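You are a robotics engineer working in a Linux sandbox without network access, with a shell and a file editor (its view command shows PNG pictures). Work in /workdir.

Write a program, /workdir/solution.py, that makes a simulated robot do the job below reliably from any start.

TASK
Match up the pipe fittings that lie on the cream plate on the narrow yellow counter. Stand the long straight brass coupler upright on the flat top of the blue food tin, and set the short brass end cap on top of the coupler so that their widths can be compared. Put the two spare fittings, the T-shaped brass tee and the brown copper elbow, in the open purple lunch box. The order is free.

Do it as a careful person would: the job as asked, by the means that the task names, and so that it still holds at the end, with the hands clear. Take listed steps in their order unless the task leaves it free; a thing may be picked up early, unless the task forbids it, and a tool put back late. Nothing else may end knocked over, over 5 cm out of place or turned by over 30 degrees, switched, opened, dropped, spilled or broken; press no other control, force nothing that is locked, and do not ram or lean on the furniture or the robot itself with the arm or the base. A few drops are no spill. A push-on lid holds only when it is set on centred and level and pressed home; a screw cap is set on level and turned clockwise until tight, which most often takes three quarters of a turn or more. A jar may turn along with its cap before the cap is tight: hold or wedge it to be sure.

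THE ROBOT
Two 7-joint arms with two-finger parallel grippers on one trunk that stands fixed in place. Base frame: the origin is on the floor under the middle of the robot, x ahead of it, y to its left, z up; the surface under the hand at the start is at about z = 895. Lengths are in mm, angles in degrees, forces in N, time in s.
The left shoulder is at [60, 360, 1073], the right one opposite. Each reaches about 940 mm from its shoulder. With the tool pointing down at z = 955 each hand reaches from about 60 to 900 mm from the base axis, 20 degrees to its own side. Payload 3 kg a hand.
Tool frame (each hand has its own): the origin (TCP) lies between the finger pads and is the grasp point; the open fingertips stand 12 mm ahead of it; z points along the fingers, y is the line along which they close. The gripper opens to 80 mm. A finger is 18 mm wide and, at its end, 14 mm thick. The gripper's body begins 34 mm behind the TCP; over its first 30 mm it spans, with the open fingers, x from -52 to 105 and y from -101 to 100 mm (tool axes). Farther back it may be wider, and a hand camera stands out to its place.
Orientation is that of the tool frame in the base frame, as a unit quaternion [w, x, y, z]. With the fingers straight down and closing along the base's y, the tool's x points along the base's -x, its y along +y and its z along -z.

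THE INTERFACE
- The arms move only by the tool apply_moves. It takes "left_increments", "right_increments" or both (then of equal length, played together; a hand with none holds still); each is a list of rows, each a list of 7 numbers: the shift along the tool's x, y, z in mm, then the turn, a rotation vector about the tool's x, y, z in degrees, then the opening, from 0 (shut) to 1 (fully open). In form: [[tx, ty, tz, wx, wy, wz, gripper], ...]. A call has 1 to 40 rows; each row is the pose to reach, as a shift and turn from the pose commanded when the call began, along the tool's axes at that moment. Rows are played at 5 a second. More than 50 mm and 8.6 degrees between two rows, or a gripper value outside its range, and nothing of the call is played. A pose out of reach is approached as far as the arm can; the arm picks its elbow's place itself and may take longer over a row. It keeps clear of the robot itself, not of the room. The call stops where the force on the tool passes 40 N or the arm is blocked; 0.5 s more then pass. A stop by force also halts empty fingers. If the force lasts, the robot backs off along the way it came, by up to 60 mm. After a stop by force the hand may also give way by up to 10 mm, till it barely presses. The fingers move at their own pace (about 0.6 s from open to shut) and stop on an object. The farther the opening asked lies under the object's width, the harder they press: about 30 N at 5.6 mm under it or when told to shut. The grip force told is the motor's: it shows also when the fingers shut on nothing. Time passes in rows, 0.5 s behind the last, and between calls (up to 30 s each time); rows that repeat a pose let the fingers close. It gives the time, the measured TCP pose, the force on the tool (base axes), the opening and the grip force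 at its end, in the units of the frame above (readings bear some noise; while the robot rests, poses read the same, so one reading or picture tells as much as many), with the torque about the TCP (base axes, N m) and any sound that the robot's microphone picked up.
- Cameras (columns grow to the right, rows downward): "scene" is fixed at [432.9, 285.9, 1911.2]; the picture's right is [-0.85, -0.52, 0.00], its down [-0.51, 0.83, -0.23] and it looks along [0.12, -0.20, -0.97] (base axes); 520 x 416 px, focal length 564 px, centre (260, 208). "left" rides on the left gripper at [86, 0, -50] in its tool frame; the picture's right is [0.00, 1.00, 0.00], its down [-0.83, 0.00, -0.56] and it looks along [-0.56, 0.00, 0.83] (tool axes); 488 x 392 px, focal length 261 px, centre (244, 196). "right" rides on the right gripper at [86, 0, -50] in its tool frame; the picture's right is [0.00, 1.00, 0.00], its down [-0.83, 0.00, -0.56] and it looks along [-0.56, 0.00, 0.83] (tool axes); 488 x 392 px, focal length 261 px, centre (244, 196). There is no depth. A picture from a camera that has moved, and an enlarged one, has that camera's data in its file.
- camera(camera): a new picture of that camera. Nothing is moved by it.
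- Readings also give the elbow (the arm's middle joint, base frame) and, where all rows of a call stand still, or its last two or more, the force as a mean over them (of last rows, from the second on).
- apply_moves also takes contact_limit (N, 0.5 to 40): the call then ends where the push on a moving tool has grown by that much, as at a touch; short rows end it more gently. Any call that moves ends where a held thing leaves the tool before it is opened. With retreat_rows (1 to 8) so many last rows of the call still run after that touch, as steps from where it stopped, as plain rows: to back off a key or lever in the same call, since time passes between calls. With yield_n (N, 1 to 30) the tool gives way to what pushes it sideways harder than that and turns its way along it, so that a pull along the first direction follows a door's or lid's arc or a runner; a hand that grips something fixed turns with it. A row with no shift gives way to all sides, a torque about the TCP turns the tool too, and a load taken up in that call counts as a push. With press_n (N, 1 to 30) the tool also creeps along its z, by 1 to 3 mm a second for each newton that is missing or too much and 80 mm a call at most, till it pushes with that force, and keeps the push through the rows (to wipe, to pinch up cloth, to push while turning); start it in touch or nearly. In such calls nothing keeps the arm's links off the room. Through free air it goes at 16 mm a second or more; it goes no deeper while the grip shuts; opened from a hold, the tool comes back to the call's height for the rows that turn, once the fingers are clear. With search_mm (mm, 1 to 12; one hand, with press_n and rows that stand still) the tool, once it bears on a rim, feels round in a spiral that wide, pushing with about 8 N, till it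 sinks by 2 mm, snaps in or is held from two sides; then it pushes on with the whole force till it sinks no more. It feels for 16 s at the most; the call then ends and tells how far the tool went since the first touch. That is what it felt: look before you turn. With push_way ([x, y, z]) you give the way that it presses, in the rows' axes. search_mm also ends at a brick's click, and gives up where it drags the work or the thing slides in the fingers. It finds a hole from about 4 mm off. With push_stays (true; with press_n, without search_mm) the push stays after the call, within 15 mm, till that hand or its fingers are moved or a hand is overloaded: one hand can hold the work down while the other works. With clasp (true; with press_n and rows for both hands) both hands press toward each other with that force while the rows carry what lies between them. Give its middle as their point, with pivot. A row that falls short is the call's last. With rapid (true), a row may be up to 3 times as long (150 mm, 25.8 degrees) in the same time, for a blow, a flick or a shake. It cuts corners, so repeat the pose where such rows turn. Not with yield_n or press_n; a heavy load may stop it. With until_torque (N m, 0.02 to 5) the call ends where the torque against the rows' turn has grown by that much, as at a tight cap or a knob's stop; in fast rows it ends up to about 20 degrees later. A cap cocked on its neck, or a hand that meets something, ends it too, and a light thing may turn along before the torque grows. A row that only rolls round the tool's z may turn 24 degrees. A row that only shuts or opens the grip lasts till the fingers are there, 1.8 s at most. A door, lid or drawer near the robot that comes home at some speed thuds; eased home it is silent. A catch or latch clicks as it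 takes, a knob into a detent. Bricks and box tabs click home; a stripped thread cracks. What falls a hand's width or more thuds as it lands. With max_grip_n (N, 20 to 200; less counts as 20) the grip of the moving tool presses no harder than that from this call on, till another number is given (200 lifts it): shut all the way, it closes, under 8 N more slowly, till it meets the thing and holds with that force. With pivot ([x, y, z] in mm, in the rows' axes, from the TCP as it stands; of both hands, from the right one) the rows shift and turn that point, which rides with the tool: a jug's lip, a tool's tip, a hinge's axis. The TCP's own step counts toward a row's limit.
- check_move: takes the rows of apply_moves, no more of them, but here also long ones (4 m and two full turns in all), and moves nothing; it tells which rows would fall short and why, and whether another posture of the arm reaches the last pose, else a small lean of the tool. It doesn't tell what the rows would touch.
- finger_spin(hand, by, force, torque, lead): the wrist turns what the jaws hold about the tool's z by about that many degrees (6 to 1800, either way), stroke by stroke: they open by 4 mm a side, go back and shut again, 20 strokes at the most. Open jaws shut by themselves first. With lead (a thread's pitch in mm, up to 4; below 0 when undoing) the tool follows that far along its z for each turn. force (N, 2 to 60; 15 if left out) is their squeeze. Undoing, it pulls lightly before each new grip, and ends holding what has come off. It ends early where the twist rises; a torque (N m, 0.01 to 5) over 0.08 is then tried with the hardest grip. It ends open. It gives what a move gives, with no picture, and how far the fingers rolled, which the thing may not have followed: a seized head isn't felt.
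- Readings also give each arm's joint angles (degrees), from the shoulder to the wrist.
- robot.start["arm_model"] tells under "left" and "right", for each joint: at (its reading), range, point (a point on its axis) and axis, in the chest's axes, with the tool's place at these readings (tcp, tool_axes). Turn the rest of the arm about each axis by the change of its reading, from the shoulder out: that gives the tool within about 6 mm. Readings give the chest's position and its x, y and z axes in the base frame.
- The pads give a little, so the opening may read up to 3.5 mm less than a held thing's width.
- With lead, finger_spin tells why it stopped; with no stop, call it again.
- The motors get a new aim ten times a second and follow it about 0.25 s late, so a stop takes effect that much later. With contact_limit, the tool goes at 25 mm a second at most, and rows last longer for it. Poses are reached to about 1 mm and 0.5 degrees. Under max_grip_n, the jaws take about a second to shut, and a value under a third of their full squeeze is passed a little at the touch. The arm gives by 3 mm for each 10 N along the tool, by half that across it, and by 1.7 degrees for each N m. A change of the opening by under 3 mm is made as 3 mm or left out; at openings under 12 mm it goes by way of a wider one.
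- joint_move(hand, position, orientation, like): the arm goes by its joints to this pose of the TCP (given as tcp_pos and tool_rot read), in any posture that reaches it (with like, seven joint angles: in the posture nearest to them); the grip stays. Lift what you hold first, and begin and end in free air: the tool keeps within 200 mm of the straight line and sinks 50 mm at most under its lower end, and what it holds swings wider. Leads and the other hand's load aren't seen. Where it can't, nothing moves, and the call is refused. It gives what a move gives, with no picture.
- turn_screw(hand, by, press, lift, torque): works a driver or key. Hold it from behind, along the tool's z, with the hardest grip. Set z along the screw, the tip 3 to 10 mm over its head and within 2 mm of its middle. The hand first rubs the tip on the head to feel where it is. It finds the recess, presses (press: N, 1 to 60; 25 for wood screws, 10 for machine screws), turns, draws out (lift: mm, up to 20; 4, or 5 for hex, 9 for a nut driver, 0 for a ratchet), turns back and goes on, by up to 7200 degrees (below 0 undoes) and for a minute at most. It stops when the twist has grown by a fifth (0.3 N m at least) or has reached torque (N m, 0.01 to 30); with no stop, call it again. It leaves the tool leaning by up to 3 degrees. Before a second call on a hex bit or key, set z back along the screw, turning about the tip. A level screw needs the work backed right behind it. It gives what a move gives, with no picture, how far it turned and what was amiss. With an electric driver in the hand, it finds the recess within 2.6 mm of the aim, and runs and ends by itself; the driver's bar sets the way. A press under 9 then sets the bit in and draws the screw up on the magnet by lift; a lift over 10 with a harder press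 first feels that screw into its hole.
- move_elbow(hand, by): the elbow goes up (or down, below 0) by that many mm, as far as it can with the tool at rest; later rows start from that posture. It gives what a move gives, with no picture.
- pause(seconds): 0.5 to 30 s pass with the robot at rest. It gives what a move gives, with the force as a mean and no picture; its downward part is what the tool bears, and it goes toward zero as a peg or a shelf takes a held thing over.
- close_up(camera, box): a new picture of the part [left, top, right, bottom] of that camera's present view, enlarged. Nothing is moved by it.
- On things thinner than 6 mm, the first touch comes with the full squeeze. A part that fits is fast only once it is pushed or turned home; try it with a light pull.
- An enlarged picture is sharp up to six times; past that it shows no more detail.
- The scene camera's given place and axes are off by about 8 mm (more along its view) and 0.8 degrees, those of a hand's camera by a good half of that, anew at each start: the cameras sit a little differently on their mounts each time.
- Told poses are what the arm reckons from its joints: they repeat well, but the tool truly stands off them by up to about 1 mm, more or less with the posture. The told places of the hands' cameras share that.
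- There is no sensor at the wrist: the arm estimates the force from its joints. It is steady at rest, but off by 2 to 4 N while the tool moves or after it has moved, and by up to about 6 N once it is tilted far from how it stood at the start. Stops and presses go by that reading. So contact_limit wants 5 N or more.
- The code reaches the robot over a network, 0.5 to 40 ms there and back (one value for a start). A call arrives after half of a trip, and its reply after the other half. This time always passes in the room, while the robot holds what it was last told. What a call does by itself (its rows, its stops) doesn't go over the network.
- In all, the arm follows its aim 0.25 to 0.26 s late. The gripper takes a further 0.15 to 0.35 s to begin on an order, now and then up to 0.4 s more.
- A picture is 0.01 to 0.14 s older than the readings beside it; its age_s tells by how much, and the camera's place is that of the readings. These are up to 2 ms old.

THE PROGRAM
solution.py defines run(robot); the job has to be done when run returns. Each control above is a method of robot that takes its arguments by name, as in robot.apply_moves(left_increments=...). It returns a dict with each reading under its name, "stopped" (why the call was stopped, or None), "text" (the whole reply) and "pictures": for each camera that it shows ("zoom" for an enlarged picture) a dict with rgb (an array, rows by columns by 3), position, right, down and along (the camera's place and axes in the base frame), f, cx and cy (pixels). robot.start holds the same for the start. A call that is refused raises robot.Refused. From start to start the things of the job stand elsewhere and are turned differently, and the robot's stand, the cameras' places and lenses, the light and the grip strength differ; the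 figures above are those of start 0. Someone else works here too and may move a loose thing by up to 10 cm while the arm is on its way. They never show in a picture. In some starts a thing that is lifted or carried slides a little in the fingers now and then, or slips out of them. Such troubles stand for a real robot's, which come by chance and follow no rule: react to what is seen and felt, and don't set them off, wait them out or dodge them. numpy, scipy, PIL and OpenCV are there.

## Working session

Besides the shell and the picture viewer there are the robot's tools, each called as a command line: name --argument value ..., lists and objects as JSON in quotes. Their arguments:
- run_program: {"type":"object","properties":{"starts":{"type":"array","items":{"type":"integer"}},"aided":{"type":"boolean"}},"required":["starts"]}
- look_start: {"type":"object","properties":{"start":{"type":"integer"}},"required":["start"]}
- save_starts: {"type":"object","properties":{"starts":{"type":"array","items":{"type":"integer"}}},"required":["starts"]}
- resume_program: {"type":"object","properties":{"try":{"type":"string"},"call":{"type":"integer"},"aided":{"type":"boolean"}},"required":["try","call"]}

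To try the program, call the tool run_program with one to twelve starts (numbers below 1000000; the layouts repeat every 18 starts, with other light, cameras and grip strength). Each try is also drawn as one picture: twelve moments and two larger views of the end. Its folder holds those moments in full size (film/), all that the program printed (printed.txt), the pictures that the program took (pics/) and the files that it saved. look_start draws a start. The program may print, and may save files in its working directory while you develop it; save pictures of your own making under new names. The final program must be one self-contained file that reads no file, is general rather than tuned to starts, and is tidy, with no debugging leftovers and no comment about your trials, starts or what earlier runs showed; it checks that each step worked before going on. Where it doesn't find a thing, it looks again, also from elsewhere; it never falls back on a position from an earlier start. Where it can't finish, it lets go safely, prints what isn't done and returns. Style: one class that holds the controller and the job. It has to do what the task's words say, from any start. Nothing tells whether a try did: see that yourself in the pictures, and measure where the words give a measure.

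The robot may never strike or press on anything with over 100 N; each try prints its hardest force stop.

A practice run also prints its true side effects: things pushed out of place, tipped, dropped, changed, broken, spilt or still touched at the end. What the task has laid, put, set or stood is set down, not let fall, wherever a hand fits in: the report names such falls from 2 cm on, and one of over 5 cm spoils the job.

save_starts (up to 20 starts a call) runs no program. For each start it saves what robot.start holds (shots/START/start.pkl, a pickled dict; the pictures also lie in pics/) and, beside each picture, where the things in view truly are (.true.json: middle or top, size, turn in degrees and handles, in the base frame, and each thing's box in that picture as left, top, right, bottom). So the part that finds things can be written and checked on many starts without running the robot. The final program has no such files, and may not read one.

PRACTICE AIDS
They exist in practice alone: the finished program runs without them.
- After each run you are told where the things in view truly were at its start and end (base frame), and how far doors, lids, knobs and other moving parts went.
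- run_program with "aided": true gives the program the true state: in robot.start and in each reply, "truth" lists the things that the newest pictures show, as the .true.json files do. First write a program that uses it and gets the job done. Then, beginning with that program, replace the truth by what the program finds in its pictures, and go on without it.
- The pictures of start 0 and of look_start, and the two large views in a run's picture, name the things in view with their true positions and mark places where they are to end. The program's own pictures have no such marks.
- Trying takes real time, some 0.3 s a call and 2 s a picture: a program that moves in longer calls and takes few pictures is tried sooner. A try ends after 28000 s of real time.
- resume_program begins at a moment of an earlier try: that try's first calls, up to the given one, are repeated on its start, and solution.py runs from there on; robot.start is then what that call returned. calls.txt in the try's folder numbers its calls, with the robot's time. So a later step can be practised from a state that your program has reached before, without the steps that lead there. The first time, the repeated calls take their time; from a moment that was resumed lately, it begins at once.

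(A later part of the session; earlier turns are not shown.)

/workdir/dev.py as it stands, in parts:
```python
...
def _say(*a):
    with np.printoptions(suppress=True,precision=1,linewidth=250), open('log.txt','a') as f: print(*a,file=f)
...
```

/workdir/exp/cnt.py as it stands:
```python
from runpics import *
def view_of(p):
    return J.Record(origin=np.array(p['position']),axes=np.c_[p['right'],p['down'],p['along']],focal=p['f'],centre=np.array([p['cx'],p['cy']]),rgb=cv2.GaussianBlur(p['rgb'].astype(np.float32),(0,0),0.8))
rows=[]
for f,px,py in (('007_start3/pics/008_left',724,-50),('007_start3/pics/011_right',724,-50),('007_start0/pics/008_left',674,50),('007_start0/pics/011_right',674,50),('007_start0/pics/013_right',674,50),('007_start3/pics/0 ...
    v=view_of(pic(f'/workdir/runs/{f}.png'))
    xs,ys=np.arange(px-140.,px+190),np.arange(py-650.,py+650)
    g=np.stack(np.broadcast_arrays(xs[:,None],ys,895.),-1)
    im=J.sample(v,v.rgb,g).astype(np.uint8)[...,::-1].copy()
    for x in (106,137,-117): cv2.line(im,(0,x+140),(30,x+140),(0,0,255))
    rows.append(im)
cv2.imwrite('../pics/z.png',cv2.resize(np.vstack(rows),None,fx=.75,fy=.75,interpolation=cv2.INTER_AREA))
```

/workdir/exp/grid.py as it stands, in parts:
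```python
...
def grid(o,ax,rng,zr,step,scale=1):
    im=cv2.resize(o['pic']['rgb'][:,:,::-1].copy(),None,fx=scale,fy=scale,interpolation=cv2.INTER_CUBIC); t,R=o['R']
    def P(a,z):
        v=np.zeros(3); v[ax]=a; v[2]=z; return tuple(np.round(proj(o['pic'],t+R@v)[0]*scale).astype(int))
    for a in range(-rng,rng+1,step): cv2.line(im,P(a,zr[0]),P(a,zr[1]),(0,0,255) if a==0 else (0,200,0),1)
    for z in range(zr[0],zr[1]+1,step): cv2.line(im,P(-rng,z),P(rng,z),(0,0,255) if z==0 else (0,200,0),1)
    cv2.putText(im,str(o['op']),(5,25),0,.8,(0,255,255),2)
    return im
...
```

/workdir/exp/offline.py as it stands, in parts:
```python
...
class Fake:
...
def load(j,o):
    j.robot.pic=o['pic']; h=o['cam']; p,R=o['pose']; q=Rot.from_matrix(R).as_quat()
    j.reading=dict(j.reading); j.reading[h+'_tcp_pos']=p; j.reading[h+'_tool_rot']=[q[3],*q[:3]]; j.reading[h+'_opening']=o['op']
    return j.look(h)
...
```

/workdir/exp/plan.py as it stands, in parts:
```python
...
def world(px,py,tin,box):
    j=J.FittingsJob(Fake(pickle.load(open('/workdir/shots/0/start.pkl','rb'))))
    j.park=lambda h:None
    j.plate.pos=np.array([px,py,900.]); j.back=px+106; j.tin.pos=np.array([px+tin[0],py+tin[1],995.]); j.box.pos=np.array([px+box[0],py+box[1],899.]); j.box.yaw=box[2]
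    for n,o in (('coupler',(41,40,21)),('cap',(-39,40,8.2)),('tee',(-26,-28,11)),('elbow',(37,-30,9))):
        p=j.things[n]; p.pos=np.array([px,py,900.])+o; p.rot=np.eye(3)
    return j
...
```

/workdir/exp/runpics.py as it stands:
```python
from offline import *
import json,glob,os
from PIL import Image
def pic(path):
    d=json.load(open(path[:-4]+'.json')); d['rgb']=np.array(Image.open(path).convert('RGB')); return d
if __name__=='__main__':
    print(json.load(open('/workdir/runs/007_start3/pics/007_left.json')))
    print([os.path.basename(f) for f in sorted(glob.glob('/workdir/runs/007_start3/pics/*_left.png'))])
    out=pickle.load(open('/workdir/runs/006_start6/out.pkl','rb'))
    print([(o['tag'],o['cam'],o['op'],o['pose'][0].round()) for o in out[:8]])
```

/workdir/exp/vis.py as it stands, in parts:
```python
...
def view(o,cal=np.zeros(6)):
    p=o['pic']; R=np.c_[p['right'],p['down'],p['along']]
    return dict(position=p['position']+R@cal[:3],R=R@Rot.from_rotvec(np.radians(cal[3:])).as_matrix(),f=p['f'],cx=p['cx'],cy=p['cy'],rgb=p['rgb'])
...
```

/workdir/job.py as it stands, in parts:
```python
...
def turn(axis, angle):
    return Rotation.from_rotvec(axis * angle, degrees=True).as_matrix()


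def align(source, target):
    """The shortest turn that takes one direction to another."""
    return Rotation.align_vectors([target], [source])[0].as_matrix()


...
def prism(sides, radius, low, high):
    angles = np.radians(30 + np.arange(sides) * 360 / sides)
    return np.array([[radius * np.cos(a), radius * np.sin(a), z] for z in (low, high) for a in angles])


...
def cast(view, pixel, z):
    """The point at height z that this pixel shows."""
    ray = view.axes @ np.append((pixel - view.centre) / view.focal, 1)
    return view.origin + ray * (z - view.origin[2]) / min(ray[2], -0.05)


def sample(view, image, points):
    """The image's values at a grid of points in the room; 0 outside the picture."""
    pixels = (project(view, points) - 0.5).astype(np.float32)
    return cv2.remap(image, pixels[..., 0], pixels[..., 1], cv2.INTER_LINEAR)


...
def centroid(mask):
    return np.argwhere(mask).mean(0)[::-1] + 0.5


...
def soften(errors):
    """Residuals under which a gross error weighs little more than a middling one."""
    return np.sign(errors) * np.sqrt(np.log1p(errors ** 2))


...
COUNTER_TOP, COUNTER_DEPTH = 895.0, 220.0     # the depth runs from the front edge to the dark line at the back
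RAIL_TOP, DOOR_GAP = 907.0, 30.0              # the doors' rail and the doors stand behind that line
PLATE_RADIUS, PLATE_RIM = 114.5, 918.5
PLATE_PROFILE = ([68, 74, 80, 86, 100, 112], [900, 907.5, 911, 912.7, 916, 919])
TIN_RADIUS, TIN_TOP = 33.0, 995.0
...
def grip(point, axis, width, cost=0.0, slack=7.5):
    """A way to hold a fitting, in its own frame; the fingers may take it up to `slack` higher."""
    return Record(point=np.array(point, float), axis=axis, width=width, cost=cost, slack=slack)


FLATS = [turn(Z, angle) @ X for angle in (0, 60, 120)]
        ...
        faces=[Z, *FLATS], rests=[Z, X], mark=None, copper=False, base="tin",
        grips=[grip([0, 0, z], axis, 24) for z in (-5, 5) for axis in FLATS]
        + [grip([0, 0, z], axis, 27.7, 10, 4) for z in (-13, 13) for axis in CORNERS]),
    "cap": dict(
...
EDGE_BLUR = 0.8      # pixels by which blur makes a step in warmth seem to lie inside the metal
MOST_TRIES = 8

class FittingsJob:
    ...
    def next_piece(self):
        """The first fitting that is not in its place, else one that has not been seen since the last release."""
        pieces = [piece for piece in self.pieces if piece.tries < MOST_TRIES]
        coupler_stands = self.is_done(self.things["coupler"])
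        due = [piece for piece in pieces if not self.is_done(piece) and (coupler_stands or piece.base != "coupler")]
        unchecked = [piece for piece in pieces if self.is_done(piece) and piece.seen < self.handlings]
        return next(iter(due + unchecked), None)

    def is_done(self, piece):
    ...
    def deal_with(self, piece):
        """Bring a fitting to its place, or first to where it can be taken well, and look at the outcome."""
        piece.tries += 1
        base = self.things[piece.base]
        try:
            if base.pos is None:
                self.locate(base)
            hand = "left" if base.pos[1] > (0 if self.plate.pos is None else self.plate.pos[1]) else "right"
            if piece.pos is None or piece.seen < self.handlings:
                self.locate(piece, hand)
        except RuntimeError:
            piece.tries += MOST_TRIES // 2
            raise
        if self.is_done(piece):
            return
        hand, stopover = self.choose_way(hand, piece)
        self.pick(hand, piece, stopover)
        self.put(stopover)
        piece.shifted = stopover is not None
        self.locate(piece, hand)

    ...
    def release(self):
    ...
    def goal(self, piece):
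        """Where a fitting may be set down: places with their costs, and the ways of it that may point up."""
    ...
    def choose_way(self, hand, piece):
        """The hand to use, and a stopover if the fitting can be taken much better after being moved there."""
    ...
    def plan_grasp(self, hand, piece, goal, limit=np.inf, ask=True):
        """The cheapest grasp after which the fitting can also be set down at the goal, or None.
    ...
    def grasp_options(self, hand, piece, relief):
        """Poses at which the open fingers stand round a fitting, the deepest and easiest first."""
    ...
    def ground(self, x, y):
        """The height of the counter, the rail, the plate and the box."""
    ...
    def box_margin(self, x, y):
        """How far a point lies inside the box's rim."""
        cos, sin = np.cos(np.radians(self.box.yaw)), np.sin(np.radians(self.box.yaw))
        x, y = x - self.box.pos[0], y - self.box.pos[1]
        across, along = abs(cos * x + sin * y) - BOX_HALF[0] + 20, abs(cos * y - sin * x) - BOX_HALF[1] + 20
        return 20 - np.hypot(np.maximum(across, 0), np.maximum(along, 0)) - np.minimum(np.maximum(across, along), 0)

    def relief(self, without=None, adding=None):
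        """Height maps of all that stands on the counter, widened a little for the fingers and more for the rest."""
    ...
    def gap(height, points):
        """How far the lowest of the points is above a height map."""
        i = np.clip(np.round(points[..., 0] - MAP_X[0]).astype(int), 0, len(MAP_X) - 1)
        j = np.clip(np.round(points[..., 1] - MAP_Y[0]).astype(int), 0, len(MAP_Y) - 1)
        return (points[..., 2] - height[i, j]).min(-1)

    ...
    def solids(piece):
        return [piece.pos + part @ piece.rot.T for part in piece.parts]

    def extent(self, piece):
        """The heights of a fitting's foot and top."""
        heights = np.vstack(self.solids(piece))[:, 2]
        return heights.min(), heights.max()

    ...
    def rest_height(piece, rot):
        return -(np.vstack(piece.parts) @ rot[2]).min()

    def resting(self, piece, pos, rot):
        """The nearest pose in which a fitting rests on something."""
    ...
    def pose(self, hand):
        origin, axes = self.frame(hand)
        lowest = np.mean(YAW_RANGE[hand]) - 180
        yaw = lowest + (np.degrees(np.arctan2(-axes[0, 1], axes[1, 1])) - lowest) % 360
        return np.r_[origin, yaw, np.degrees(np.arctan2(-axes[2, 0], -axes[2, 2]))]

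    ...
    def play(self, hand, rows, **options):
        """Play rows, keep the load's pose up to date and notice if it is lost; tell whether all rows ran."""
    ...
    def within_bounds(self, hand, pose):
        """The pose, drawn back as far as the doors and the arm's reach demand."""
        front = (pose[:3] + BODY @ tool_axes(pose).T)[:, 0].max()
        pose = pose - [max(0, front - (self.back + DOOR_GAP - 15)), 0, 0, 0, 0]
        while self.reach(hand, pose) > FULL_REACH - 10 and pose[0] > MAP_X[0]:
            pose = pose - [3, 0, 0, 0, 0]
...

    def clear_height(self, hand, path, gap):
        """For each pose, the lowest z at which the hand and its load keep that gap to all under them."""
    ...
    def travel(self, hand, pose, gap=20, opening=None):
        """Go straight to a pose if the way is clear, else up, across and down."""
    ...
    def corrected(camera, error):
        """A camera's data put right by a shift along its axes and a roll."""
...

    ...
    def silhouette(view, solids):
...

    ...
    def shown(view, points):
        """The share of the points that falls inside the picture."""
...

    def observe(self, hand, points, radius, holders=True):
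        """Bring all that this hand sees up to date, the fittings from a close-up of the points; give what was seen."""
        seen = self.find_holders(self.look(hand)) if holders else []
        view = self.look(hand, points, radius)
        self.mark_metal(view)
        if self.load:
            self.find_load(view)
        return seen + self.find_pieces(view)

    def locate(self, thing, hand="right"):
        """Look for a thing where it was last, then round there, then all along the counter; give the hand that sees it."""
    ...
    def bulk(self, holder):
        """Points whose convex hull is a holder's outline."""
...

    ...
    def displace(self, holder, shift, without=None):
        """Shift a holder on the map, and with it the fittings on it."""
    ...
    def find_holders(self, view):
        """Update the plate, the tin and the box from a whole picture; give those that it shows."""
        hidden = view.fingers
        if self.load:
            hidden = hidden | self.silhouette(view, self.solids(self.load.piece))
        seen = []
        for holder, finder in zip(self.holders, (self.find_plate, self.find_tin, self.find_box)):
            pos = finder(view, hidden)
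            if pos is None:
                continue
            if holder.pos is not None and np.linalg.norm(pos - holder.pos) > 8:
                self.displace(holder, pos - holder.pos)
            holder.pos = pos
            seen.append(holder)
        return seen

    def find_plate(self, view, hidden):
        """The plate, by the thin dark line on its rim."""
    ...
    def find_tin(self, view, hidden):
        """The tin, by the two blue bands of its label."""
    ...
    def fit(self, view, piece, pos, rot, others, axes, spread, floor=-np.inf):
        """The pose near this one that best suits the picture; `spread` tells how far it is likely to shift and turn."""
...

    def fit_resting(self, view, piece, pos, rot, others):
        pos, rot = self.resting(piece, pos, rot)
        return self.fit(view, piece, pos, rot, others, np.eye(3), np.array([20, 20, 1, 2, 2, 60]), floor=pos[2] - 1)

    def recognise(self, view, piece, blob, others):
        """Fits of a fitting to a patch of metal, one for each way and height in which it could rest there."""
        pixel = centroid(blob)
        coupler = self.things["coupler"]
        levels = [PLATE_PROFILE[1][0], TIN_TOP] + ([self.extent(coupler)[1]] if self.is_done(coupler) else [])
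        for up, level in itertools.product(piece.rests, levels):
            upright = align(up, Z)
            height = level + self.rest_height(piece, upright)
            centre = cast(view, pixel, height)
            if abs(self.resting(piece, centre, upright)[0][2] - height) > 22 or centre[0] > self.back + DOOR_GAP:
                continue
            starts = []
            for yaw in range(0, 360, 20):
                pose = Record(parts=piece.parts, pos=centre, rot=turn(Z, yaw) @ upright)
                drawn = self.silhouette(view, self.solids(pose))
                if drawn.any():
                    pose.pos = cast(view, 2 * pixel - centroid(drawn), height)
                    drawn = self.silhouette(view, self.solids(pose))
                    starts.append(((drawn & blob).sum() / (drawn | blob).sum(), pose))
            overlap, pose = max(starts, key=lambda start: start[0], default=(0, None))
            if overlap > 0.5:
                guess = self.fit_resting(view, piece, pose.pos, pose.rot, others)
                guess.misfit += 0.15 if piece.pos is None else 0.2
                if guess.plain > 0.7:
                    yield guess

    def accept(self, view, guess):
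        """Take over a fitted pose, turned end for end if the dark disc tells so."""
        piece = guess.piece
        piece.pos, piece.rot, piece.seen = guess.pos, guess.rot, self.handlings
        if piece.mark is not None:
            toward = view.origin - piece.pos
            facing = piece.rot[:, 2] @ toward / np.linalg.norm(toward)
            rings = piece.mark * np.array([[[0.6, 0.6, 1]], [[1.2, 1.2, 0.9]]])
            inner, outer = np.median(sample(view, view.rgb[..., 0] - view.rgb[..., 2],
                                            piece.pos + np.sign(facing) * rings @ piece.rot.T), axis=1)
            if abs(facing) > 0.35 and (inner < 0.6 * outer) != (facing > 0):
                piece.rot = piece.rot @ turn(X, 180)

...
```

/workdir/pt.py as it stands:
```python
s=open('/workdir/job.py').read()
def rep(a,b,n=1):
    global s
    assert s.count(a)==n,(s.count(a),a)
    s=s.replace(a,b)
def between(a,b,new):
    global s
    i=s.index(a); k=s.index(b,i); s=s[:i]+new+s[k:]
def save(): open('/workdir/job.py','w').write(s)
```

View /workdir/runs/010_start8/film.png

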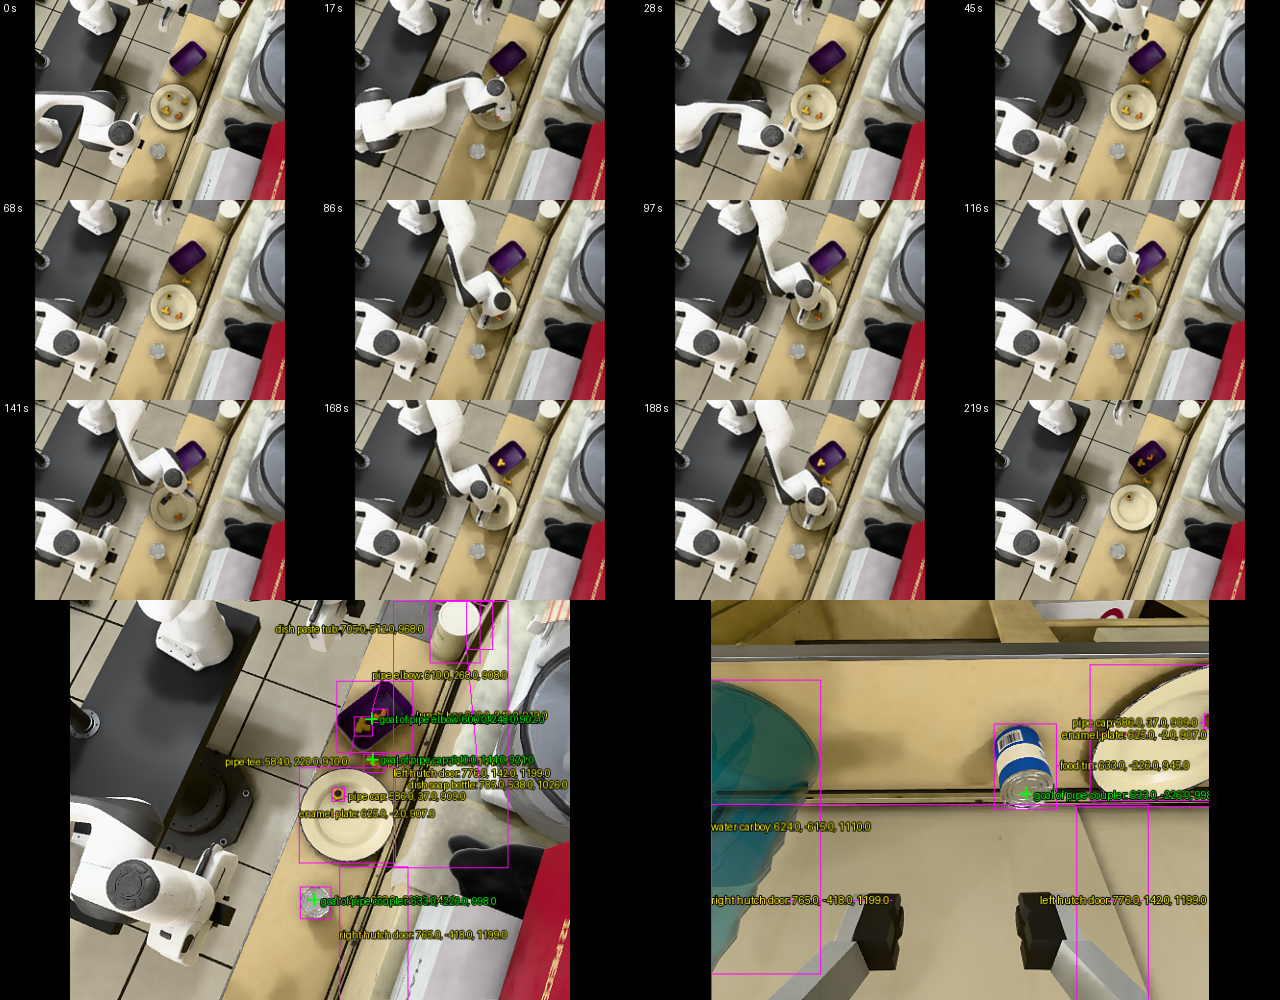

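```bash
cd /workdir/exp; nproc; grep -m3 '^counter' ../runs/010_start1/log.txt | grep -o 'box.*'; cat > lying.py <<'E'
from plan import *
import multiprocessing as mp, json, glob, re
LAY=[(674,50,(-32,-214),(-38,366,93)),(674,-50,(62,-224),(8,309,-20)),(724,-50,(15,-216),(-34,272,-17)),(624,50,(69,-253),(9,336,-178)),(624,0,(9,-226),(-20,245,154)),(674,0,(-84,-171),(24,281,173)),(674,-50,(-11,-331),(-16,329,-37)),(674,0,(16,-324),(-25,218,-77))]
def case(k):
    rng=np.random.default_rng(k); L=LAY[k%len(LAY)]; j=world(*L); j.ends={1:L[1]+480,-1:530-L[1]}
    name=sys.argv[1]; p=j.things[name]
    if name!='coupler':
        c=j.things['coupler']; c.pos=j.tin.pos+[0,0,21]
    if name in('tee','elbow'): j.things['cap'].pos=j.tin.pos+[0,0,50.2]
    up=p.rests[rng.integers(len(p.rests))] if len(sys.argv)>3 else p.rests[1]
    p.rot=J.turn(J.Z,rng.uniform(0,360))@J.align(up,J.Z); p.pos=None
    h=j.relief(without=p).near
    while True:
        y=L[1]+(rng.uniform(-330,120) if p.base!='box' else rng.uniform(-100,330)); x=L[0]+rng.uniform(-90,90)
        if rng.random()<.4: x,y=L[0]+rng.uniform(-50,50),L[1]+rng.uniform(-50,50)
        z=float(j.ground(x,y)); p.pos=np.array([x,y,z+j.rest_height(p,p.rot)])
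        if z<901 and j.gap(h,np.vstack(j.solids(p)))>-.5 and j.box_margin(x,y)<0: break
    start=p.pos-[L[0],L[1],0]; hand='left' if p.base=='box' else 'right'; steps=[]; t0=time.time()
    for n in range(5):
        try: hh,st=j.choose_way(hand,p)
        except RuntimeError as e:
            can=[bool(j.grasp_options(q,p,j.relief(without=p,adding=p))) for q in J.SIDES]
            return k,False,f'{L[0]} {start[:2].round()} ax{p.rot[:,2].round(1)} grasp{can} {steps}',time.time()-t0
        g=j.plan_grasp(hh,p,st or j.goal(p)); steps.append(f'{hh[0]}{g.pose[3]:.0f}/{g.pose[4]:.0f}')
        if not st: return k,True,f'{steps}',time.time()-t0
        p.rot=st.rot; p.pos=st.places[0]+j.rest_height(p,st.rot)*J.Z; p.shifted=True
    return k,False,f'loop {steps}',time.time()-t0
if __name__=='__main__':
    cv2.setNumThreads(1)
    with mp.Pool(4) as P: R=P.map(case,range(int(sys.argv[2])))
    print(sum(r[1] for r in R),'of',len(R),'max time',round(max(r[3] for r in R)))
    print(*[r[2] for r in R if r[1]][:12])
    for r in R:
        if not r[1]: print(r[0],r[2])
E
timeout 550 python3 lying.py coupler 32
```

```text
2
box[681.1 262.2 899. ]e[-0.9  3.2]
box[681.1 262.2 899. ]e[-0.9  3.2]
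box[681.1 262.2 899. ]e[-0.9  3.2]
25 of 32 max time 16
['r49/12'] ['r4/12'] ['r94/12'] ['r31/18'] ['r14/12'] ['r45/12'] ['r118/-35'] ['r-16/18'] ['r46/-25'] ['r90/18'] ['r131/12'] ['r119/-25']
4 624 [  52. -136.] ax[-0.9  0.4  0. ] grasp[False, False] []
5 674 [50. 15.] ax[-0.3  0.9  0. ] grasp[False, False] []
9 674 [ -23. -290.] ax[-0.7  0.7  0. ] grasp[False, False] []
16 674 [  32. -144.] ax[0.9 0.4 0. ] grasp[False, False] []
18 724 [ -34. -275.] ax[ 0.8 -0.6  0. ] grasp[False, False] []
20 624 [49. 19.] ax[ 0.2 -1.   0. ] grasp[False, False] []
24 674 [  13. -148.] ax[ 0.5 -0.9  0. ] grasp[False, False] []
```

```bash
cd /workdir; cat > p.py <<'E'
from pt import *
rep("for z in (-5, 5) for axis in FLATS]\n","for z in (-5, 5) for axis in FLATS] + [grip([0, 0, 0], Z, 42, 3, 11)]\n")
save()
E
python3 p.py; cd exp; sed -i 's/mp.Pool(4)/mp.Pool(2)/' lying.py; timeout 250 python3 lying.py coupler 32; timeout 300 python3 lying.py cap 32 all
```

```text
29 of 32 max time 4
['r49/12'] ['r4/12'] ['r94/12'] ['r31/18'] ['r20/18', 'r-40/12'] ['r14/12'] ['r45/12'] ['r118/-35'] ['r43/6', 'r-77/-25'] ['r-16/18'] ['r46/-25'] ['r90/18']
4 624 [  52. -136.] ax[-0.9  0.4  0. ] grasp[False, False] []
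16 674 [  32. -144.] ax[0.9 0.4 0. ] grasp[True, True] []
24 674 [  13. -148.] ax[ 0.5 -0.9  0. ] grasp[False, False] []
27 of 32 max time 8
['r97/27'] ['r-48/6'] ['r-73/-25'] ['r85/12'] ['r111/-25'] ['r-26/6'] ['r-37/18'] ['r13/6'] ['r-30/12'] ['r71/6', 'r-19/18'] ['r38/6', 'r-52/18'] ['r40/18', 'r-20/6']
4 624 [-0. -1.] ax[1.  0.1 0. ] grasp[False, False] []
8 674 [  52. -187.] ax[-1.   0.1  0. ] grasp[False, False] []
10 724 [  34. -269.] ax[-0.3 -1.   0. ] grasp[False, False] []
22 674 [  28. -290.] ax[-0.3 -0.9  0. ] grasp[False, False] []
26 724 [  38. -300.] ax[-0.1 -1.   0. ] grasp[False, False] []
```

```bash
cd /workdir/exp; timeout 280 python3 lying.py tee 32 all; timeout 280 python3 lying.py elbow 32 all
```

```text
31 of 32 max time 8
['l7/27', 'l-83/6'] ['l72/6'] ['l-73/6'] ['l85/6'] ['l4/0', 'l4/6'] ['l-69/6'] ['l-56/6'] ['l-37/6'] ['l-5/6'] ['l13/0'] ['l75/6'] ['l90/6']
14 674 [ 65. 202.] ax[0. 0. 1.] grasp[False, False] []
30 of 32 max time 9
['l72/0'] ['l-73/6', 'l17/6'] ['l-5/6'] ['l4/6'] ['l21/6', 'l-69/6'] ['l-56/6', 'l34/0'] ['l-5/6'] ['l13/0'] ['l-15/6', 'l-15/6'] ['l90/0'] ['l71/6', 'l-19/6'] ['l38/6']
0 674 [ 19. 292.] ax[-0.1  1.   0. ] grasp[False, False] []
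7 674 [ 89. 138.] ax[ 0.8 -0.6  0. ] grasp[False, False] []
```

```bash
cd /workdir; cat > p.py <<'E'
from pt import *
between('''        ring = prism(120, PLATE_RADIUS, 0, 0)[None, :120]''','    def find_tin(','''        centre = grid[np.unravel_index(votes.argmax(), votes.shape)]
        ways, offsets = prism(120, 1, 0, 0)[:120], np.arange(-8, 8.1, 0.5)
        strength = sample(view, lines, centre + (PLATE_RADIUS + offsets[:, None, None]) * ways)
        found = strength.max(0) > 0.25
        if found.mean() < 0.5:
            return None
        peaks = offsets[strength.argmax(0)][found]

        def errors(change):
            return peaks - ways[found, :2] @ change[:2] - change[2]

        change = least_squares(lambda change: np.r_[soften(errors(change)), change[2]], np.zeros(3)).x
        if (abs(errors(change)) < 2).sum() < 0.45 * len(ways):
            return None
        return np.append(centre[:2] + change[:2], PLATE_PROFILE[1][0])

''')
save()
E
cp job.py exp/job_old.py; python3 p.py; cd exp; cat > plates.py <<'E'
from runpics import *
import job_old as O, re
from cnt import view_of
P={0:(674,50),1:(674,-50),2:(674,-50),3:(724,-50),4:(674,-50),5:(674,-50),6:(624,50),7:(674,0),8:(624,0),9:(674,0),10:(674,50),11:(674,0),12:(674,0)}
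st=pickle.load(open('/workdir/shots/0/start.pkl','rb')); j=J.FittingsJob(Fake(st)); o=O.FittingsJob(Fake(st)); R=[]
for d in sorted(glob.glob('/workdir/runs/0[01][890]_start*')):
    s=int(d.split('start')[1])%18; cal={m[0]:np.array(m[1].split(),float) for m in re.findall(r'cal (\w+) True \[([^\]]*)\]',open(d+'/log.txt').read())}
    for f in sorted(glob.glob(d+'/pics/*.png'))[:60]:
        h=f.split('_')[-1][:-4]
        if h not in cal: continue
        v=j.corrected(view_of(pic(f)),cal[h]); hid=np.zeros(v.rgb.shape[:2],bool)
        a,b=o.find_plate(v,hid),j.find_plate(v,hid); n=np.full(2,np.nan)
        R.append(np.r_[v.origin-[*P[s],918],n if a is None else a[:2]-P[s],n if b is None else b[:2]-P[s],j.shown(v,J.prism(60,114.5,918,918)+[*P[s],0])])
R=np.array(R); np.save('plates.npy',R)
for name,m in (('over',(abs(R[:,1])<20)&(R[:,2]>170)&(R[:,2]<230)),('near side',(abs(R[:,1])>20)&(abs(R[:,1])<130)&(R[:,2]>170)),('far+',R[:,1]>130),('far-',R[:,1]<-130),('low',(R[:,2]<170)&(abs(R[:,1])<130))):
    for k,t in ((3,'old'),(5,'new')):
        e=R[m][:,k:k+2]; e=e[np.isfinite(e[:,0])]
        print(name,t,len(e),'/',m.sum(),*( (e.mean(0),e.std(0),abs(e).max(0)) if len(e) else ()))
E
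python3 plates.py
```

```text
over old 120 / 122 [1.4 0.7] [1.4 1.3] [4.6 4.1]
over new 122 / 122 [-1.1  0.1] [1.6 1. ] [4.4 4. ]
near side old 11 / 13 [ 0.7 -0.3] [1.9 3.4] [4.7 6.5]
near side new 13 / 13 [-1.6 -0.1] [1.8 1.8] [5.4 2.7]
far+ old 50 / 115 [15.5 29.7] [53.4 75.6] [200.  286.4]
far+ new 32 / 115 [-1.8  4.3] [2.7 2.1] [6.5 9.1]
far- old 55 / 184 [-2.8 -4.6] [2.2 2. ] [8.4 8.7]
far- new 43 / 184 [-2.7 -4.3] [2.5 1.9] [10.5  8.6]
low old 1 / 1 [-1.9  6.2] [0. 0.] [1.9 6.2]
low new 1 / 1 [-4.4  2.4] [0. 0.] [4.4 2.4]
```

```bash
cd /workdir; cat > p.py <<'E'
from pt import *
rep("PLATE_RADIUS, PLATE_RIM = 114.5, 918.5","PLATE_RADIUS, PLATE_RIM = 114.5, 916.0       # of the dark line on its rim")

# holders: far or partial views only confirm
between('''            if holder.pos is not None and np.linalg.norm(pos - holder.pos) > 8:''','''        return seen

    def find_plate''','''            near = np.linalg.norm((pos - view.origin)[:2]) < 200
            if holder.pos is not None and np.linalg.norm(pos - holder.pos) > (8 if near else 16):
                self.displace(holder, pos - holder.pos)
            elif holder.pos is None or (near and (holder is not self.plate or self.shown(view, self.bulk(holder)) > 0.9)):
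                holder.pos = pos
            seen.append(holder)
''')

# leaning pieces
between('''    def fit_resting(self''','''    def accept(self''','''    def fit_resting(self, view, piece, pos, rot, others):
        """Fit a fitting as resting level, and where the ground is uneven also as leaning."""
        pos, rot = self.resting(piece, pos, rot)
        guess = self.fit(view, piece, pos, rot, others, np.eye(3), np.array([20, 20, 1, 2, 2, 60]), floor=pos[2] - 1)
        centre = float(self.ground(*pos[:2]))
        heights = self.ground(pos[0] + np.array([16, 0, -16, 0]), pos[1] + np.array([0, 16, 0, -16]))
        heights[abs(heights - centre) > 15] = centre
        if guess.misfit < 0.15 or np.ptp(heights) < 2 or pos[2] > centre + 30:
            return guess
        slope = align(Z, np.append(heights[2:] - heights[:2], 32))
        leaning = self.fit(view, piece, pos + max(0, heights.mean() - centre + 1) * Z, slope @ rot, others, np.eye(3),
                           np.array([20, 20, 4, 12, 12, 60]), floor=pos[2] - 2)
        leaning.misfit += 0.05
        return min(guess, leaning, key=lambda fit: fit.misfit)

    def recognise(self, view, piece, blob, others):
        """Fits of a fitting to a patch of metal, one for each way and height in which it could rest there."""
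        pixel = centroid(blob)
        coupler = self.things["coupler"]
        levels = [COUNTER_TOP + 3, PLATE_RIM - 3, TIN_TOP] + ([self.extent(coupler)[1]] if self.is_done(coupler) else [])
        for up, level in itertools.product(piece.rests, levels):
            upright = align(up, Z)
            centre = cast(view, pixel, level + self.rest_height(piece, upright))
            height = self.resting(piece, centre, upright)[0][2]
            if abs(height - centre[2]) > 11 or centre[0] > self.back + DOOR_GAP:
                continue
            starts = []
            for yaw in range(0, 360, 20):
                pose = Record(parts=piece.parts, pos=cast(view, pixel, height), rot=turn(Z, yaw) @ upright)
                drawn = self.silhouette(view, self.solids(pose))
                if drawn.any():
                    pose.pos = cast(view, 2 * pixel - centroid(drawn), height)
                    drawn = self.silhouette(view, self.solids(pose))
                    starts.append(((drawn & blob).sum() / (drawn | blob).sum(), pose))
            overlap, pose = max(starts, key=lambda start: start[0], default=(0, None))
            if overlap > 0.5:
                guess = self.fit_resting(view, piece, pose.pos, pose.rot, others)
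                guess.misfit += 0.15 if piece.pos is None else 0.2
                if guess.plain > 0.7:
                    yield guess

''')
rep('''        """The first fitting that is not in its place, else one that has not been seen since the last release."""
        pieces = [piece for piece in self.pieces if piece.tries < MOST_TRIES]
''','''        """A fitting that is not in its place, the troublesome ones last; else one not seen since the last release."""
        pieces = sorted((piece for piece in self.pieces if piece.tries < MOST_TRIES), key=lambda piece: piece.tries // SETBACK)
''')
rep("piece.tries += MOST_TRIES // 2","piece.tries += SETBACK",2)
rep("MOST_TRIES = 8","MOST_TRIES = 12      # for each fitting\nSETBACK = 4          # tries that it costs when a fitting is not found or cannot be taken")
save()
E
python3 p.py; cd exp; python3 plates.py | grep new;  python3 offline.py 6 7 8 9 10 11 | grep -E "ERR|missed|plate|survey"; cd ..; cat > test_drop.py <<'E'


class Test(Dev):
    """Drops the load once per listed piece part of the way to its goal."""
    def __init__(s, robot):
        super().__init__(robot)
        key = int(robot.start['right_tcp_pos'][0]*10+robot.start['left_tcp_pos'][1]*10)+SEED
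        s.rng = np.random.default_rng(key)
        s.drops = set(DROPS)
    def put(s, stopover=None):
        name = s.load.piece.name
        if stopover is None and name in s.drops:
            s.drops.remove(name)
            h = s.load.hand; a = s.pose(h); base = s.things[s.load.piece.base].pos
            f = s.rng.uniform(0, 0.6)
            p = a + np.r_[f * (base - a[:3])[:2], 0, 0, 0]; p[4] = 12
            p[2] = max(s.clear_height(h, [p], 20)[0], s.rng.uniform(950, 1030))
            s.travel(h, s.within_bounds(h, p))
            _say('FAIL-TEST drop', name, s.pose(h))
            o = (s.reading[h + '_opening'] + 12) / 80
            s.robot.apply_moves(**{h + '_increments': [[0, 0, 0, 0, 0, 0, o]] * 3})
            s.play(h, [[0, 0, 0, 0, 0, 0, 0]] * 5)
        super().put(stopover)
DROPS = ['coupler', 'cap', 'tee', 'elbow']; SEED = 0
E
cat job.py dev.py test_drop.py > solution.py
```

```text
over new 122 / 122 [0.7 0.1] [1.6 1. ] [4.6 4.1]
near side new 13 / 13 [0.3 0.2] [1.7 1.1] [3.7 1.8]
far+ new 32 / 115 [-0.2  2.7] [2.7 2.3] [6.  7.2]
far- new 47 / 184 [-0.6 -2.2] [2.3 1.6] [8.  6.2]
low new 1 / 1 [-2.4  0.7] [0. 0.] [2.4 0.7]Traceback (most recent call last):
  File "/workdir/exp/offline.py", line 38, in <module>
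    if j.calibrate(h): cal.add(h)
       ~~~~~~~~~~~^^^
TypeError: FittingsJob.calibrate() missing 1 required positional argument: 'pictures'
```

run_program --starts '[2,6,8,13,15]' --aided true

```text
start 2: the program ran to its end; ended at 411 s after 443 calls; force stops 0; side effects: elbow on the floor; lunch box was pushed out of place; coupler was dropped, not set down; elbow was dropped, not set down; lunch box was dropped, not set down; pipe elbow was let fall 89 cm into its place; picture: runs/011_start2/film.png
truly, at the start (base frame, mm): pipe coupler middle [715.0, -10.0, 921.0], turned 0.0 degrees; food tin middle [635.0, -362.0, 945.0], turned -2.0 degrees; pipe cap middle [635.0, -10.0, 909.0], turned 2.0 degrees; pipe tee middle [648.0, -78.0, 911.0], turned 0.0 degrees; lunch box middle [689.0, 287.0, 919.0], turned -85.0 degrees; pipe elbow middle [711.0, -80.0, 909.0], turned 0.0 degrees; left hutch door middle [826.0, 97.0, 1199.0], slid to 0.0 (shut 0.0, open 500.0); right hutch door middle [815.0, -468.0, 1199.0], slid to 0.0 (shut 0.0, open 500.0); dish paste tub middle [755.0, 462.0, 968.0], turned -70.0 degrees; enamel plate middle [674.0, -50.0, 907.0], turned 0.0 degrees; shelf cloth middle [851.0, -174.0, 1506.0], its own corners [[786.0, -235.0, 1438.0], [957.0, -241.0, 1521.0], [964.0, -120.0, 1521.0], [790.0, -116.0, 1443.0]], 80% lying open; dish soap bottle middle [835.0, 488.0, 1026.0], turned 0.0 degrees; water carboy middle [674.0, -665.0, 1110.0], turned -75.0 degrees
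truly, at the end (base frame, mm): pipe coupler middle [710.0, -182.0, 907.0], turned -159.0 degrees; food tin middle [635.0, -362.0, 945.0], turned -2.0 degrees; pipe cap middle [633.0, -16.0, 909.0], turned 1.0 degrees; right hutch door middle [815.0, -468.0, 1199.0], slid to 0.0 (shut 0.0, open 500.0); dish paste tub middle [755.0, 462.0, 968.0], turned -70.0 degrees; left hutch door middle [826.0, 97.0, 1199.0], slid to 0.0 (shut 0.0, open 500.0); water carboy middle [674.0, -665.0, 1110.0], turned -75.0 degrees; enamel plate middle [674.0, -50.0, 907.0], turned 0.0 degrees; dish soap bottle middle [835.0, 488.0, 1026.0], turned 0.0 degrees
truly, parts that move: left hutch door slides from 0 (shut) to 500 (open) mm: 0 at the start, 0 to 0 on the way, 0 at the end; right hutch door slides from 0 (shut) to 500 (open) mm: 0 at the start, 0 to 0 on the way, 0 at the end; counter drawer slides from 0 (shut) to 312 (open) mm: 45 at the start, 45 to 45 on the way, 45 at the end
coupler: it slipped out of the fingers
coupler: it lies where the hands cannot take it
tee: it slipped out of the fingers
tee: the tee is not to be found
tee: the tee is not to be found
elbow: it slipped out of the fingers
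elbow: the box is not to be found
elbow: no way to set it down
elbow: no way to set it down
elbow: row 1 steps farther than a row can; nothing moved
elbow: row 1 steps farther than a row can; nothing moved
elbow: no way to set it down
elbow: no way to set it down
coupler: it lies where the hands cannot take it
elbow: the box is not to be found
coupler: it lies where the hands cannot take it
tee: the box is not to be found
elbow: the box is not to be found
Not done: the coupler is not on the tin.
Not done: the cap is not on the coupler.
Not done: the tee is not in the box.
Not done: the elbow is not in the box.
calls 443 time 410.8

start 6: the program ran to its end; ended at 417 s after 459 calls; force stops 0; side effects: tee was dropped, not set down; pipe tee was let fall 8 cm into its place; picture: runs/011_start6/film.png
truly, at the start (base frame, mm): pipe coupler middle [665.0, 90.0, 921.0], turned 0.0 degrees; food tin middle [693.0, -203.0, 945.0], turned 87.0 degrees; pipe cap middle [585.0, 90.0, 909.0], turned 2.0 degrees; pipe tee middle [598.0, 22.0, 911.0], turned 0.0 degrees; lunch box middle [633.0, 386.0, 919.0], turned -178.0 degrees; pipe elbow middle [661.0, 20.0, 909.0], turned 0.0 degrees; right hutch door middle [765.0, -368.0, 1199.0], slid to 0.0 (shut 0.0, open 500.0); left hutch door middle [776.0, 197.0, 1199.0], slid to 0.0 (shut 0.0, open 500.0); shelf cloth middle [801.0, -74.0, 1506.0], its own corners [[736.0, -135.0, 1438.0], [907.0, -141.0, 1521.0], [914.0, -20.0, 1521.0], [740.0, -16.0, 1443.0]], 80% lying open; water carboy middle [624.0, -565.0, 1110.0], turned -75.0 degrees; enamel plate middle [624.0, 50.0, 907.0], turned 0.0 degrees
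truly, at the end (base frame, mm): pipe coupler middle [614.0, 29.0, 912.0], turned -2.0 degrees; food tin middle [693.0, -203.0, 945.0], turned 87.0 degrees; pipe cap middle [585.0, 91.0, 909.0], turned 2.0 degrees; pipe tee middle [617.0, 193.0, 906.0], turned -2.0 degrees; lunch box middle [633.0, 386.0, 919.0], turned -178.0 degrees; pipe elbow middle [596.0, 63.0, 909.0], turned -61.0 degrees; right hutch door middle [765.0, -368.0, 1199.0], slid to 0.0 (shut 0.0, open 500.0); left hutch door middle [776.0, 197.0, 1199.0], slid to 0.0 (shut 0.0, open 500.0); water carboy middle [624.0, -565.0, 1110.0], turned -75.0 degrees; dish paste tub middle [705.0, 562.0, 968.0], turned -70.0 degrees; enamel plate middle [624.0, 50.0, 907.0], turned 0.0 degrees
truly, parts that move: right hutch door slides from 0 (shut) to 500 (open) mm: 0 at the start, 0 to 0 on the way, 0 at the end; left hutch door slides from 0 (shut) to 500 (open) mm: 0 at the start, 0 to 0 on the way, 0 at the end; counter drawer slides from 0 (shut) to 312 (open) mm: 45 at the start, 45 to 45 on the way, 45 at the end
coupler: it slipped out of the fingers
coupler: it is no longer where it was
coupler: it is no longer where it was
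coupler: it is no longer where it was
tee: it slipped out of the fingers
tee: the fingers did not come round it
tee: it is no longer where it was
elbow: no way to set it down
elbow: no way to set it down
elbow: no way to set it down
elbow: it is no longer where it was
elbow: the elbow is not to be found
coupler: the coupler is not to be found
tee: it is no longer where it was
tee: it is no longer where it was
tee: it is no longer where it was
tee: it is no longer where it was
elbow: the elbow is not to be found
coupler: the coupler is not to be found
tee: it is no longer where it was
tee: it is no longer where it was
tee: it is no longer where it was
tee: it is no longer where it was
Not done: the coupler is not on the tin.
Not done: the cap is not on the coupler.
Not done: the tee is not in the box.
Not done: the elbow is not in the box.
calls 459 time 417.1

start 8: the program ran to its end; ended at 381 s after 414 calls; force stops 0; side effects: tee was dropped, not set down; pipe tee was let fall 8 cm into its place; picture: runs/011_start8/film.png
truly, at the start (base frame, mm): pipe coupler middle [665.0, 40.0, 921.0], turned 0.0 degrees; food tin middle [633.0, -226.0, 945.0], turned 179.0 degrees; pipe cap middle [585.0, 40.0, 909.0], turned 2.0 degrees; pipe tee middle [598.0, -28.0, 911.0], turned 0.0 degrees; lunch box middle [604.0, 245.0, 919.0], turned 154.0 degrees; pipe elbow middle [661.0, -30.0, 909.0], turned 0.0 degrees; right hutch door middle [765.0, -418.0, 1199.0], slid to 0.0 (shut 0.0, open 500.0); left hutch door middle [776.0, 147.0, 1199.0], slid to 0.0 (shut 0.0, open 500.0); enamel plate middle [624.0, 0.0, 907.0], turned 0.0 degrees; water carboy middle [624.0, -615.0, 1110.0], turned -75.0 degrees; dish paste tub middle [705.0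, 512.0, 968.0], turned -70.0 degrees; dish soap bottle middle [785.0, 538.0, 1026.0], turned 0.0 degrees
truly, at the end (base frame, mm): pipe coupler middle [646.0, -27.0, 912.0], turned 1.0 degrees; food tin middle [633.0, -226.0, 945.0], turned 179.0 degrees; pipe cap middle [587.0, 39.0, 909.0], turned 2.0 degrees; pipe tee middle [609.0, 131.0, 917.0], turned -21.0 degrees; lunch box middle [605.0, 250.0, 919.0], turned 156.0 degrees; pipe elbow middle [678.0, -14.0, 909.0], turned -17.0 degrees; right hutch door middle [765.0, -418.0, 1199.0], slid to 0.0 (shut 0.0, open 500.0); left hutch door middle [776.0, 147.0, 1199.0], slid to 0.0 (shut 0.0, open 500.0); water carboy middle [624.0, -615.0, 1110.0], turned -75.0 degrees; dish paste tub middle [705.0, 512.0, 968.0], turned -70.0 degrees; dish soap bottle middle [785.0, 538.0, 1026.0], turned 0.0 degrees
truly, parts that move: right hutch door slides from 0 (shut) to 500 (open) mm: 0 at the start, 0 to 0 on the way, 0 at the end; left hutch door slides from 0 (shut) to 500 (open) mm: 0 at the start, 0 to 0 on the way, 0 at the end; counter drawer slides from 0 (shut) to 312 (open) mm: 45 at the start, 45 to 45 on the way, 45 at the end
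coupler: it slipped out of the fingers
coupler: the coupler is not to be found
tee: it slipped out of the fingers
tee: the tee is not to be found
elbow: the elbow is not to be found
coupler: the coupler is not to be found
tee: the tee is not to be found
elbow: the elbow is not to be found
coupler: it is no longer where it was
elbow: the elbow is not to be found
Not done: the coupler is not on the tin.
Not done: the cap is not on the coupler.
Not done: the tee is not in the box.
Not done: the elbow is not in the box.
calls 414 time 380.9

start 13: the program ran to its end; ended at 332 s after 356 calls; force stops 0; side effects: none; picture: runs/011_start13/film.png
truly, at the start (base frame, mm): pipe coupler middle [765.0, 40.0, 921.0], turned 0.0 degrees; food tin middle [704.0, -223.0, 945.0], turned -109.0 degrees; pipe cap middle [685.0, 40.0, 909.0], turned 2.0 degrees; pipe tee middle [698.0, -28.0, 911.0], turned 0.0 degrees; lunch box middle [685.0, 261.0, 920.0], turned -31.0 degrees; pipe elbow middle [761.0, -30.0, 909.0], turned 0.0 degrees; right hutch door middle [865.0, -418.0, 1199.0], slid to 0.0 (shut 0.0, open 500.0); left hutch door middle [876.0, 147.0, 1199.0], slid to 0.0 (shut 0.0, open 500.0); enamel plate middle [724.0, 0.0, 907.0], turned 0.0 degrees; shelf cloth middle [901.0, -124.0, 1506.0], its own corners [[836.0, -185.0, 1438.0], [1007.0, -191.0, 1521.0], [1014.0, -70.0, 1521.0], [840.0, -66.0, 1443.0]], 80% lying open; dish paste tub middle [805.0, 512.0, 968.0], turned -70.0 degrees; water carboy middle [724.0, -615.0, 1110.0], turned -75.0 degrees
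truly, at the end (base frame, mm): pipe coupler middle [704.0, -222.0, 1016.0], turned -15.0 degrees; food tin middle [704.0, -223.0, 945.0], turned -109.0 degrees; pipe cap middle [704.0, -223.0, 1046.0], turned -90.0 degrees; pipe tee middle [674.0, 241.0, 911.0], turned -90.0 degrees; lunch box middle [685.0, 261.0, 920.0], turned -31.0 degrees; pipe elbow middle [700.0, 288.0, 908.0], turned -1.0 degrees; right hutch door middle [865.0, -418.0, 1199.0], slid to 0.0 (shut 0.0, open 500.0); water carboy middle [724.0, -615.0, 1110.0], turned -75.0 degrees; left hutch door middle [876.0, 147.0, 1199.0], slid to 0.0 (shut 0.0, open 500.0); dish paste tub middle [805.0, 512.0, 968.0], turned -70.0 degrees
truly, parts that move: right hutch door slides from 0 (shut) to 500 (open) mm: 0 at the start, 0 to 0 on the way, 0 at the end; left hutch door slides from 0 (shut) to 500 (open) mm: 0 at the start, 0 to 0 on the way, 0 at the end; counter drawer slides from 0 (shut) to 312 (open) mm: 45 at the start, 45 to 45 on the way, 45 at the end
coupler: it slipped out of the fingers
cap: it slipped out of the fingers
cap: it lies where the hands cannot take it
tee: it slipped out of the fingers
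elbow: it lies where the hands cannot take it
elbow: it slipped out of the fingers
Done: the coupler stands on the tin with the cap on it; the tee and the elbow are in the box.
calls 356 time 332.3

start 15: the program ran to its end; ended at 392 s after 393 calls; force stops 0; side effects: coupler was dropped, not set down; picture: runs/011_start15/film.png
truly, at the start (base frame, mm): pipe coupler middle [765.0, 90.0, 921.0], turned 0.0 degrees; food tin middle [735.0, -171.0, 945.0], turned 4.0 degrees; pipe cap middle [685.0, 90.0, 909.0], turned 2.0 degrees; pipe tee middle [698.0, 22.0, 911.0], turned 0.0 degrees; lunch box middle [716.0, 288.0, 919.0], turned 56.0 degrees; pipe elbow middle [761.0, 20.0, 909.0], turned 0.0 degrees; right hutch door middle [865.0, -368.0, 1199.0], slid to 0.0 (shut 0.0, open 500.0); water carboy middle [724.0, -565.0, 1110.0], turned -75.0 degrees; left hutch door middle [876.0, 197.0, 1199.0], slid to 0.0 (shut 0.0, open 500.0); enamel plate middle [724.0, 50.0, 907.0], turned 0.0 degrees
truly, at the end (base frame, mm): pipe coupler middle [751.0, 16.0, 912.0], turned 24.0 degrees; food tin middle [735.0, -171.0, 945.0], turned 4.0 degrees; pipe cap middle [684.0, 88.0, 909.0], turned 0.0 degrees; pipe tee middle [735.0, 274.0, 910.0], turned 105.0 degrees; lunch box middle [716.0, 288.0, 919.0], turned 56.0 degrees; pipe elbow middle [777.0, 42.0, 909.0], turned -6.0 degrees; water carboy middle [724.0, -565.0, 1110.0], turned -75.0 degrees; right hutch door middle [865.0, -368.0, 1199.0], slid to 0.0 (shut 0.0, open 500.0); left hutch door middle [876.0, 197.0, 1199.0], slid to 0.0 (shut 0.0, open 500.0)
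truly, parts that move: right hutch door slides from 0 (shut) to 500 (open) mm: 0 at the start, 0 to 0 on the way, 0 at the end; left hutch door slides from 0 (shut) to 500 (open) mm: 0 at the start, 0 to 0 on the way, 0 at the end; counter drawer slides from 0 (shut) to 312 (open) mm: 45 at the start, 45 to 45 on the way, 45 at the end
coupler: it slipped out of the fingers
coupler: the coupler is not to be found
tee: it slipped out of the fingers
elbow: the elbow is not to be found
coupler: the coupler is not to be found
elbow: the elbow is not to be found
coupler: the coupler is not to be found
elbow: the elbow is not to be found
Not done: the coupler is not on the tin.
Not done: the cap is not on the coupler.
Not done: the elbow is not in the box.
calls 393 time 391.9
```

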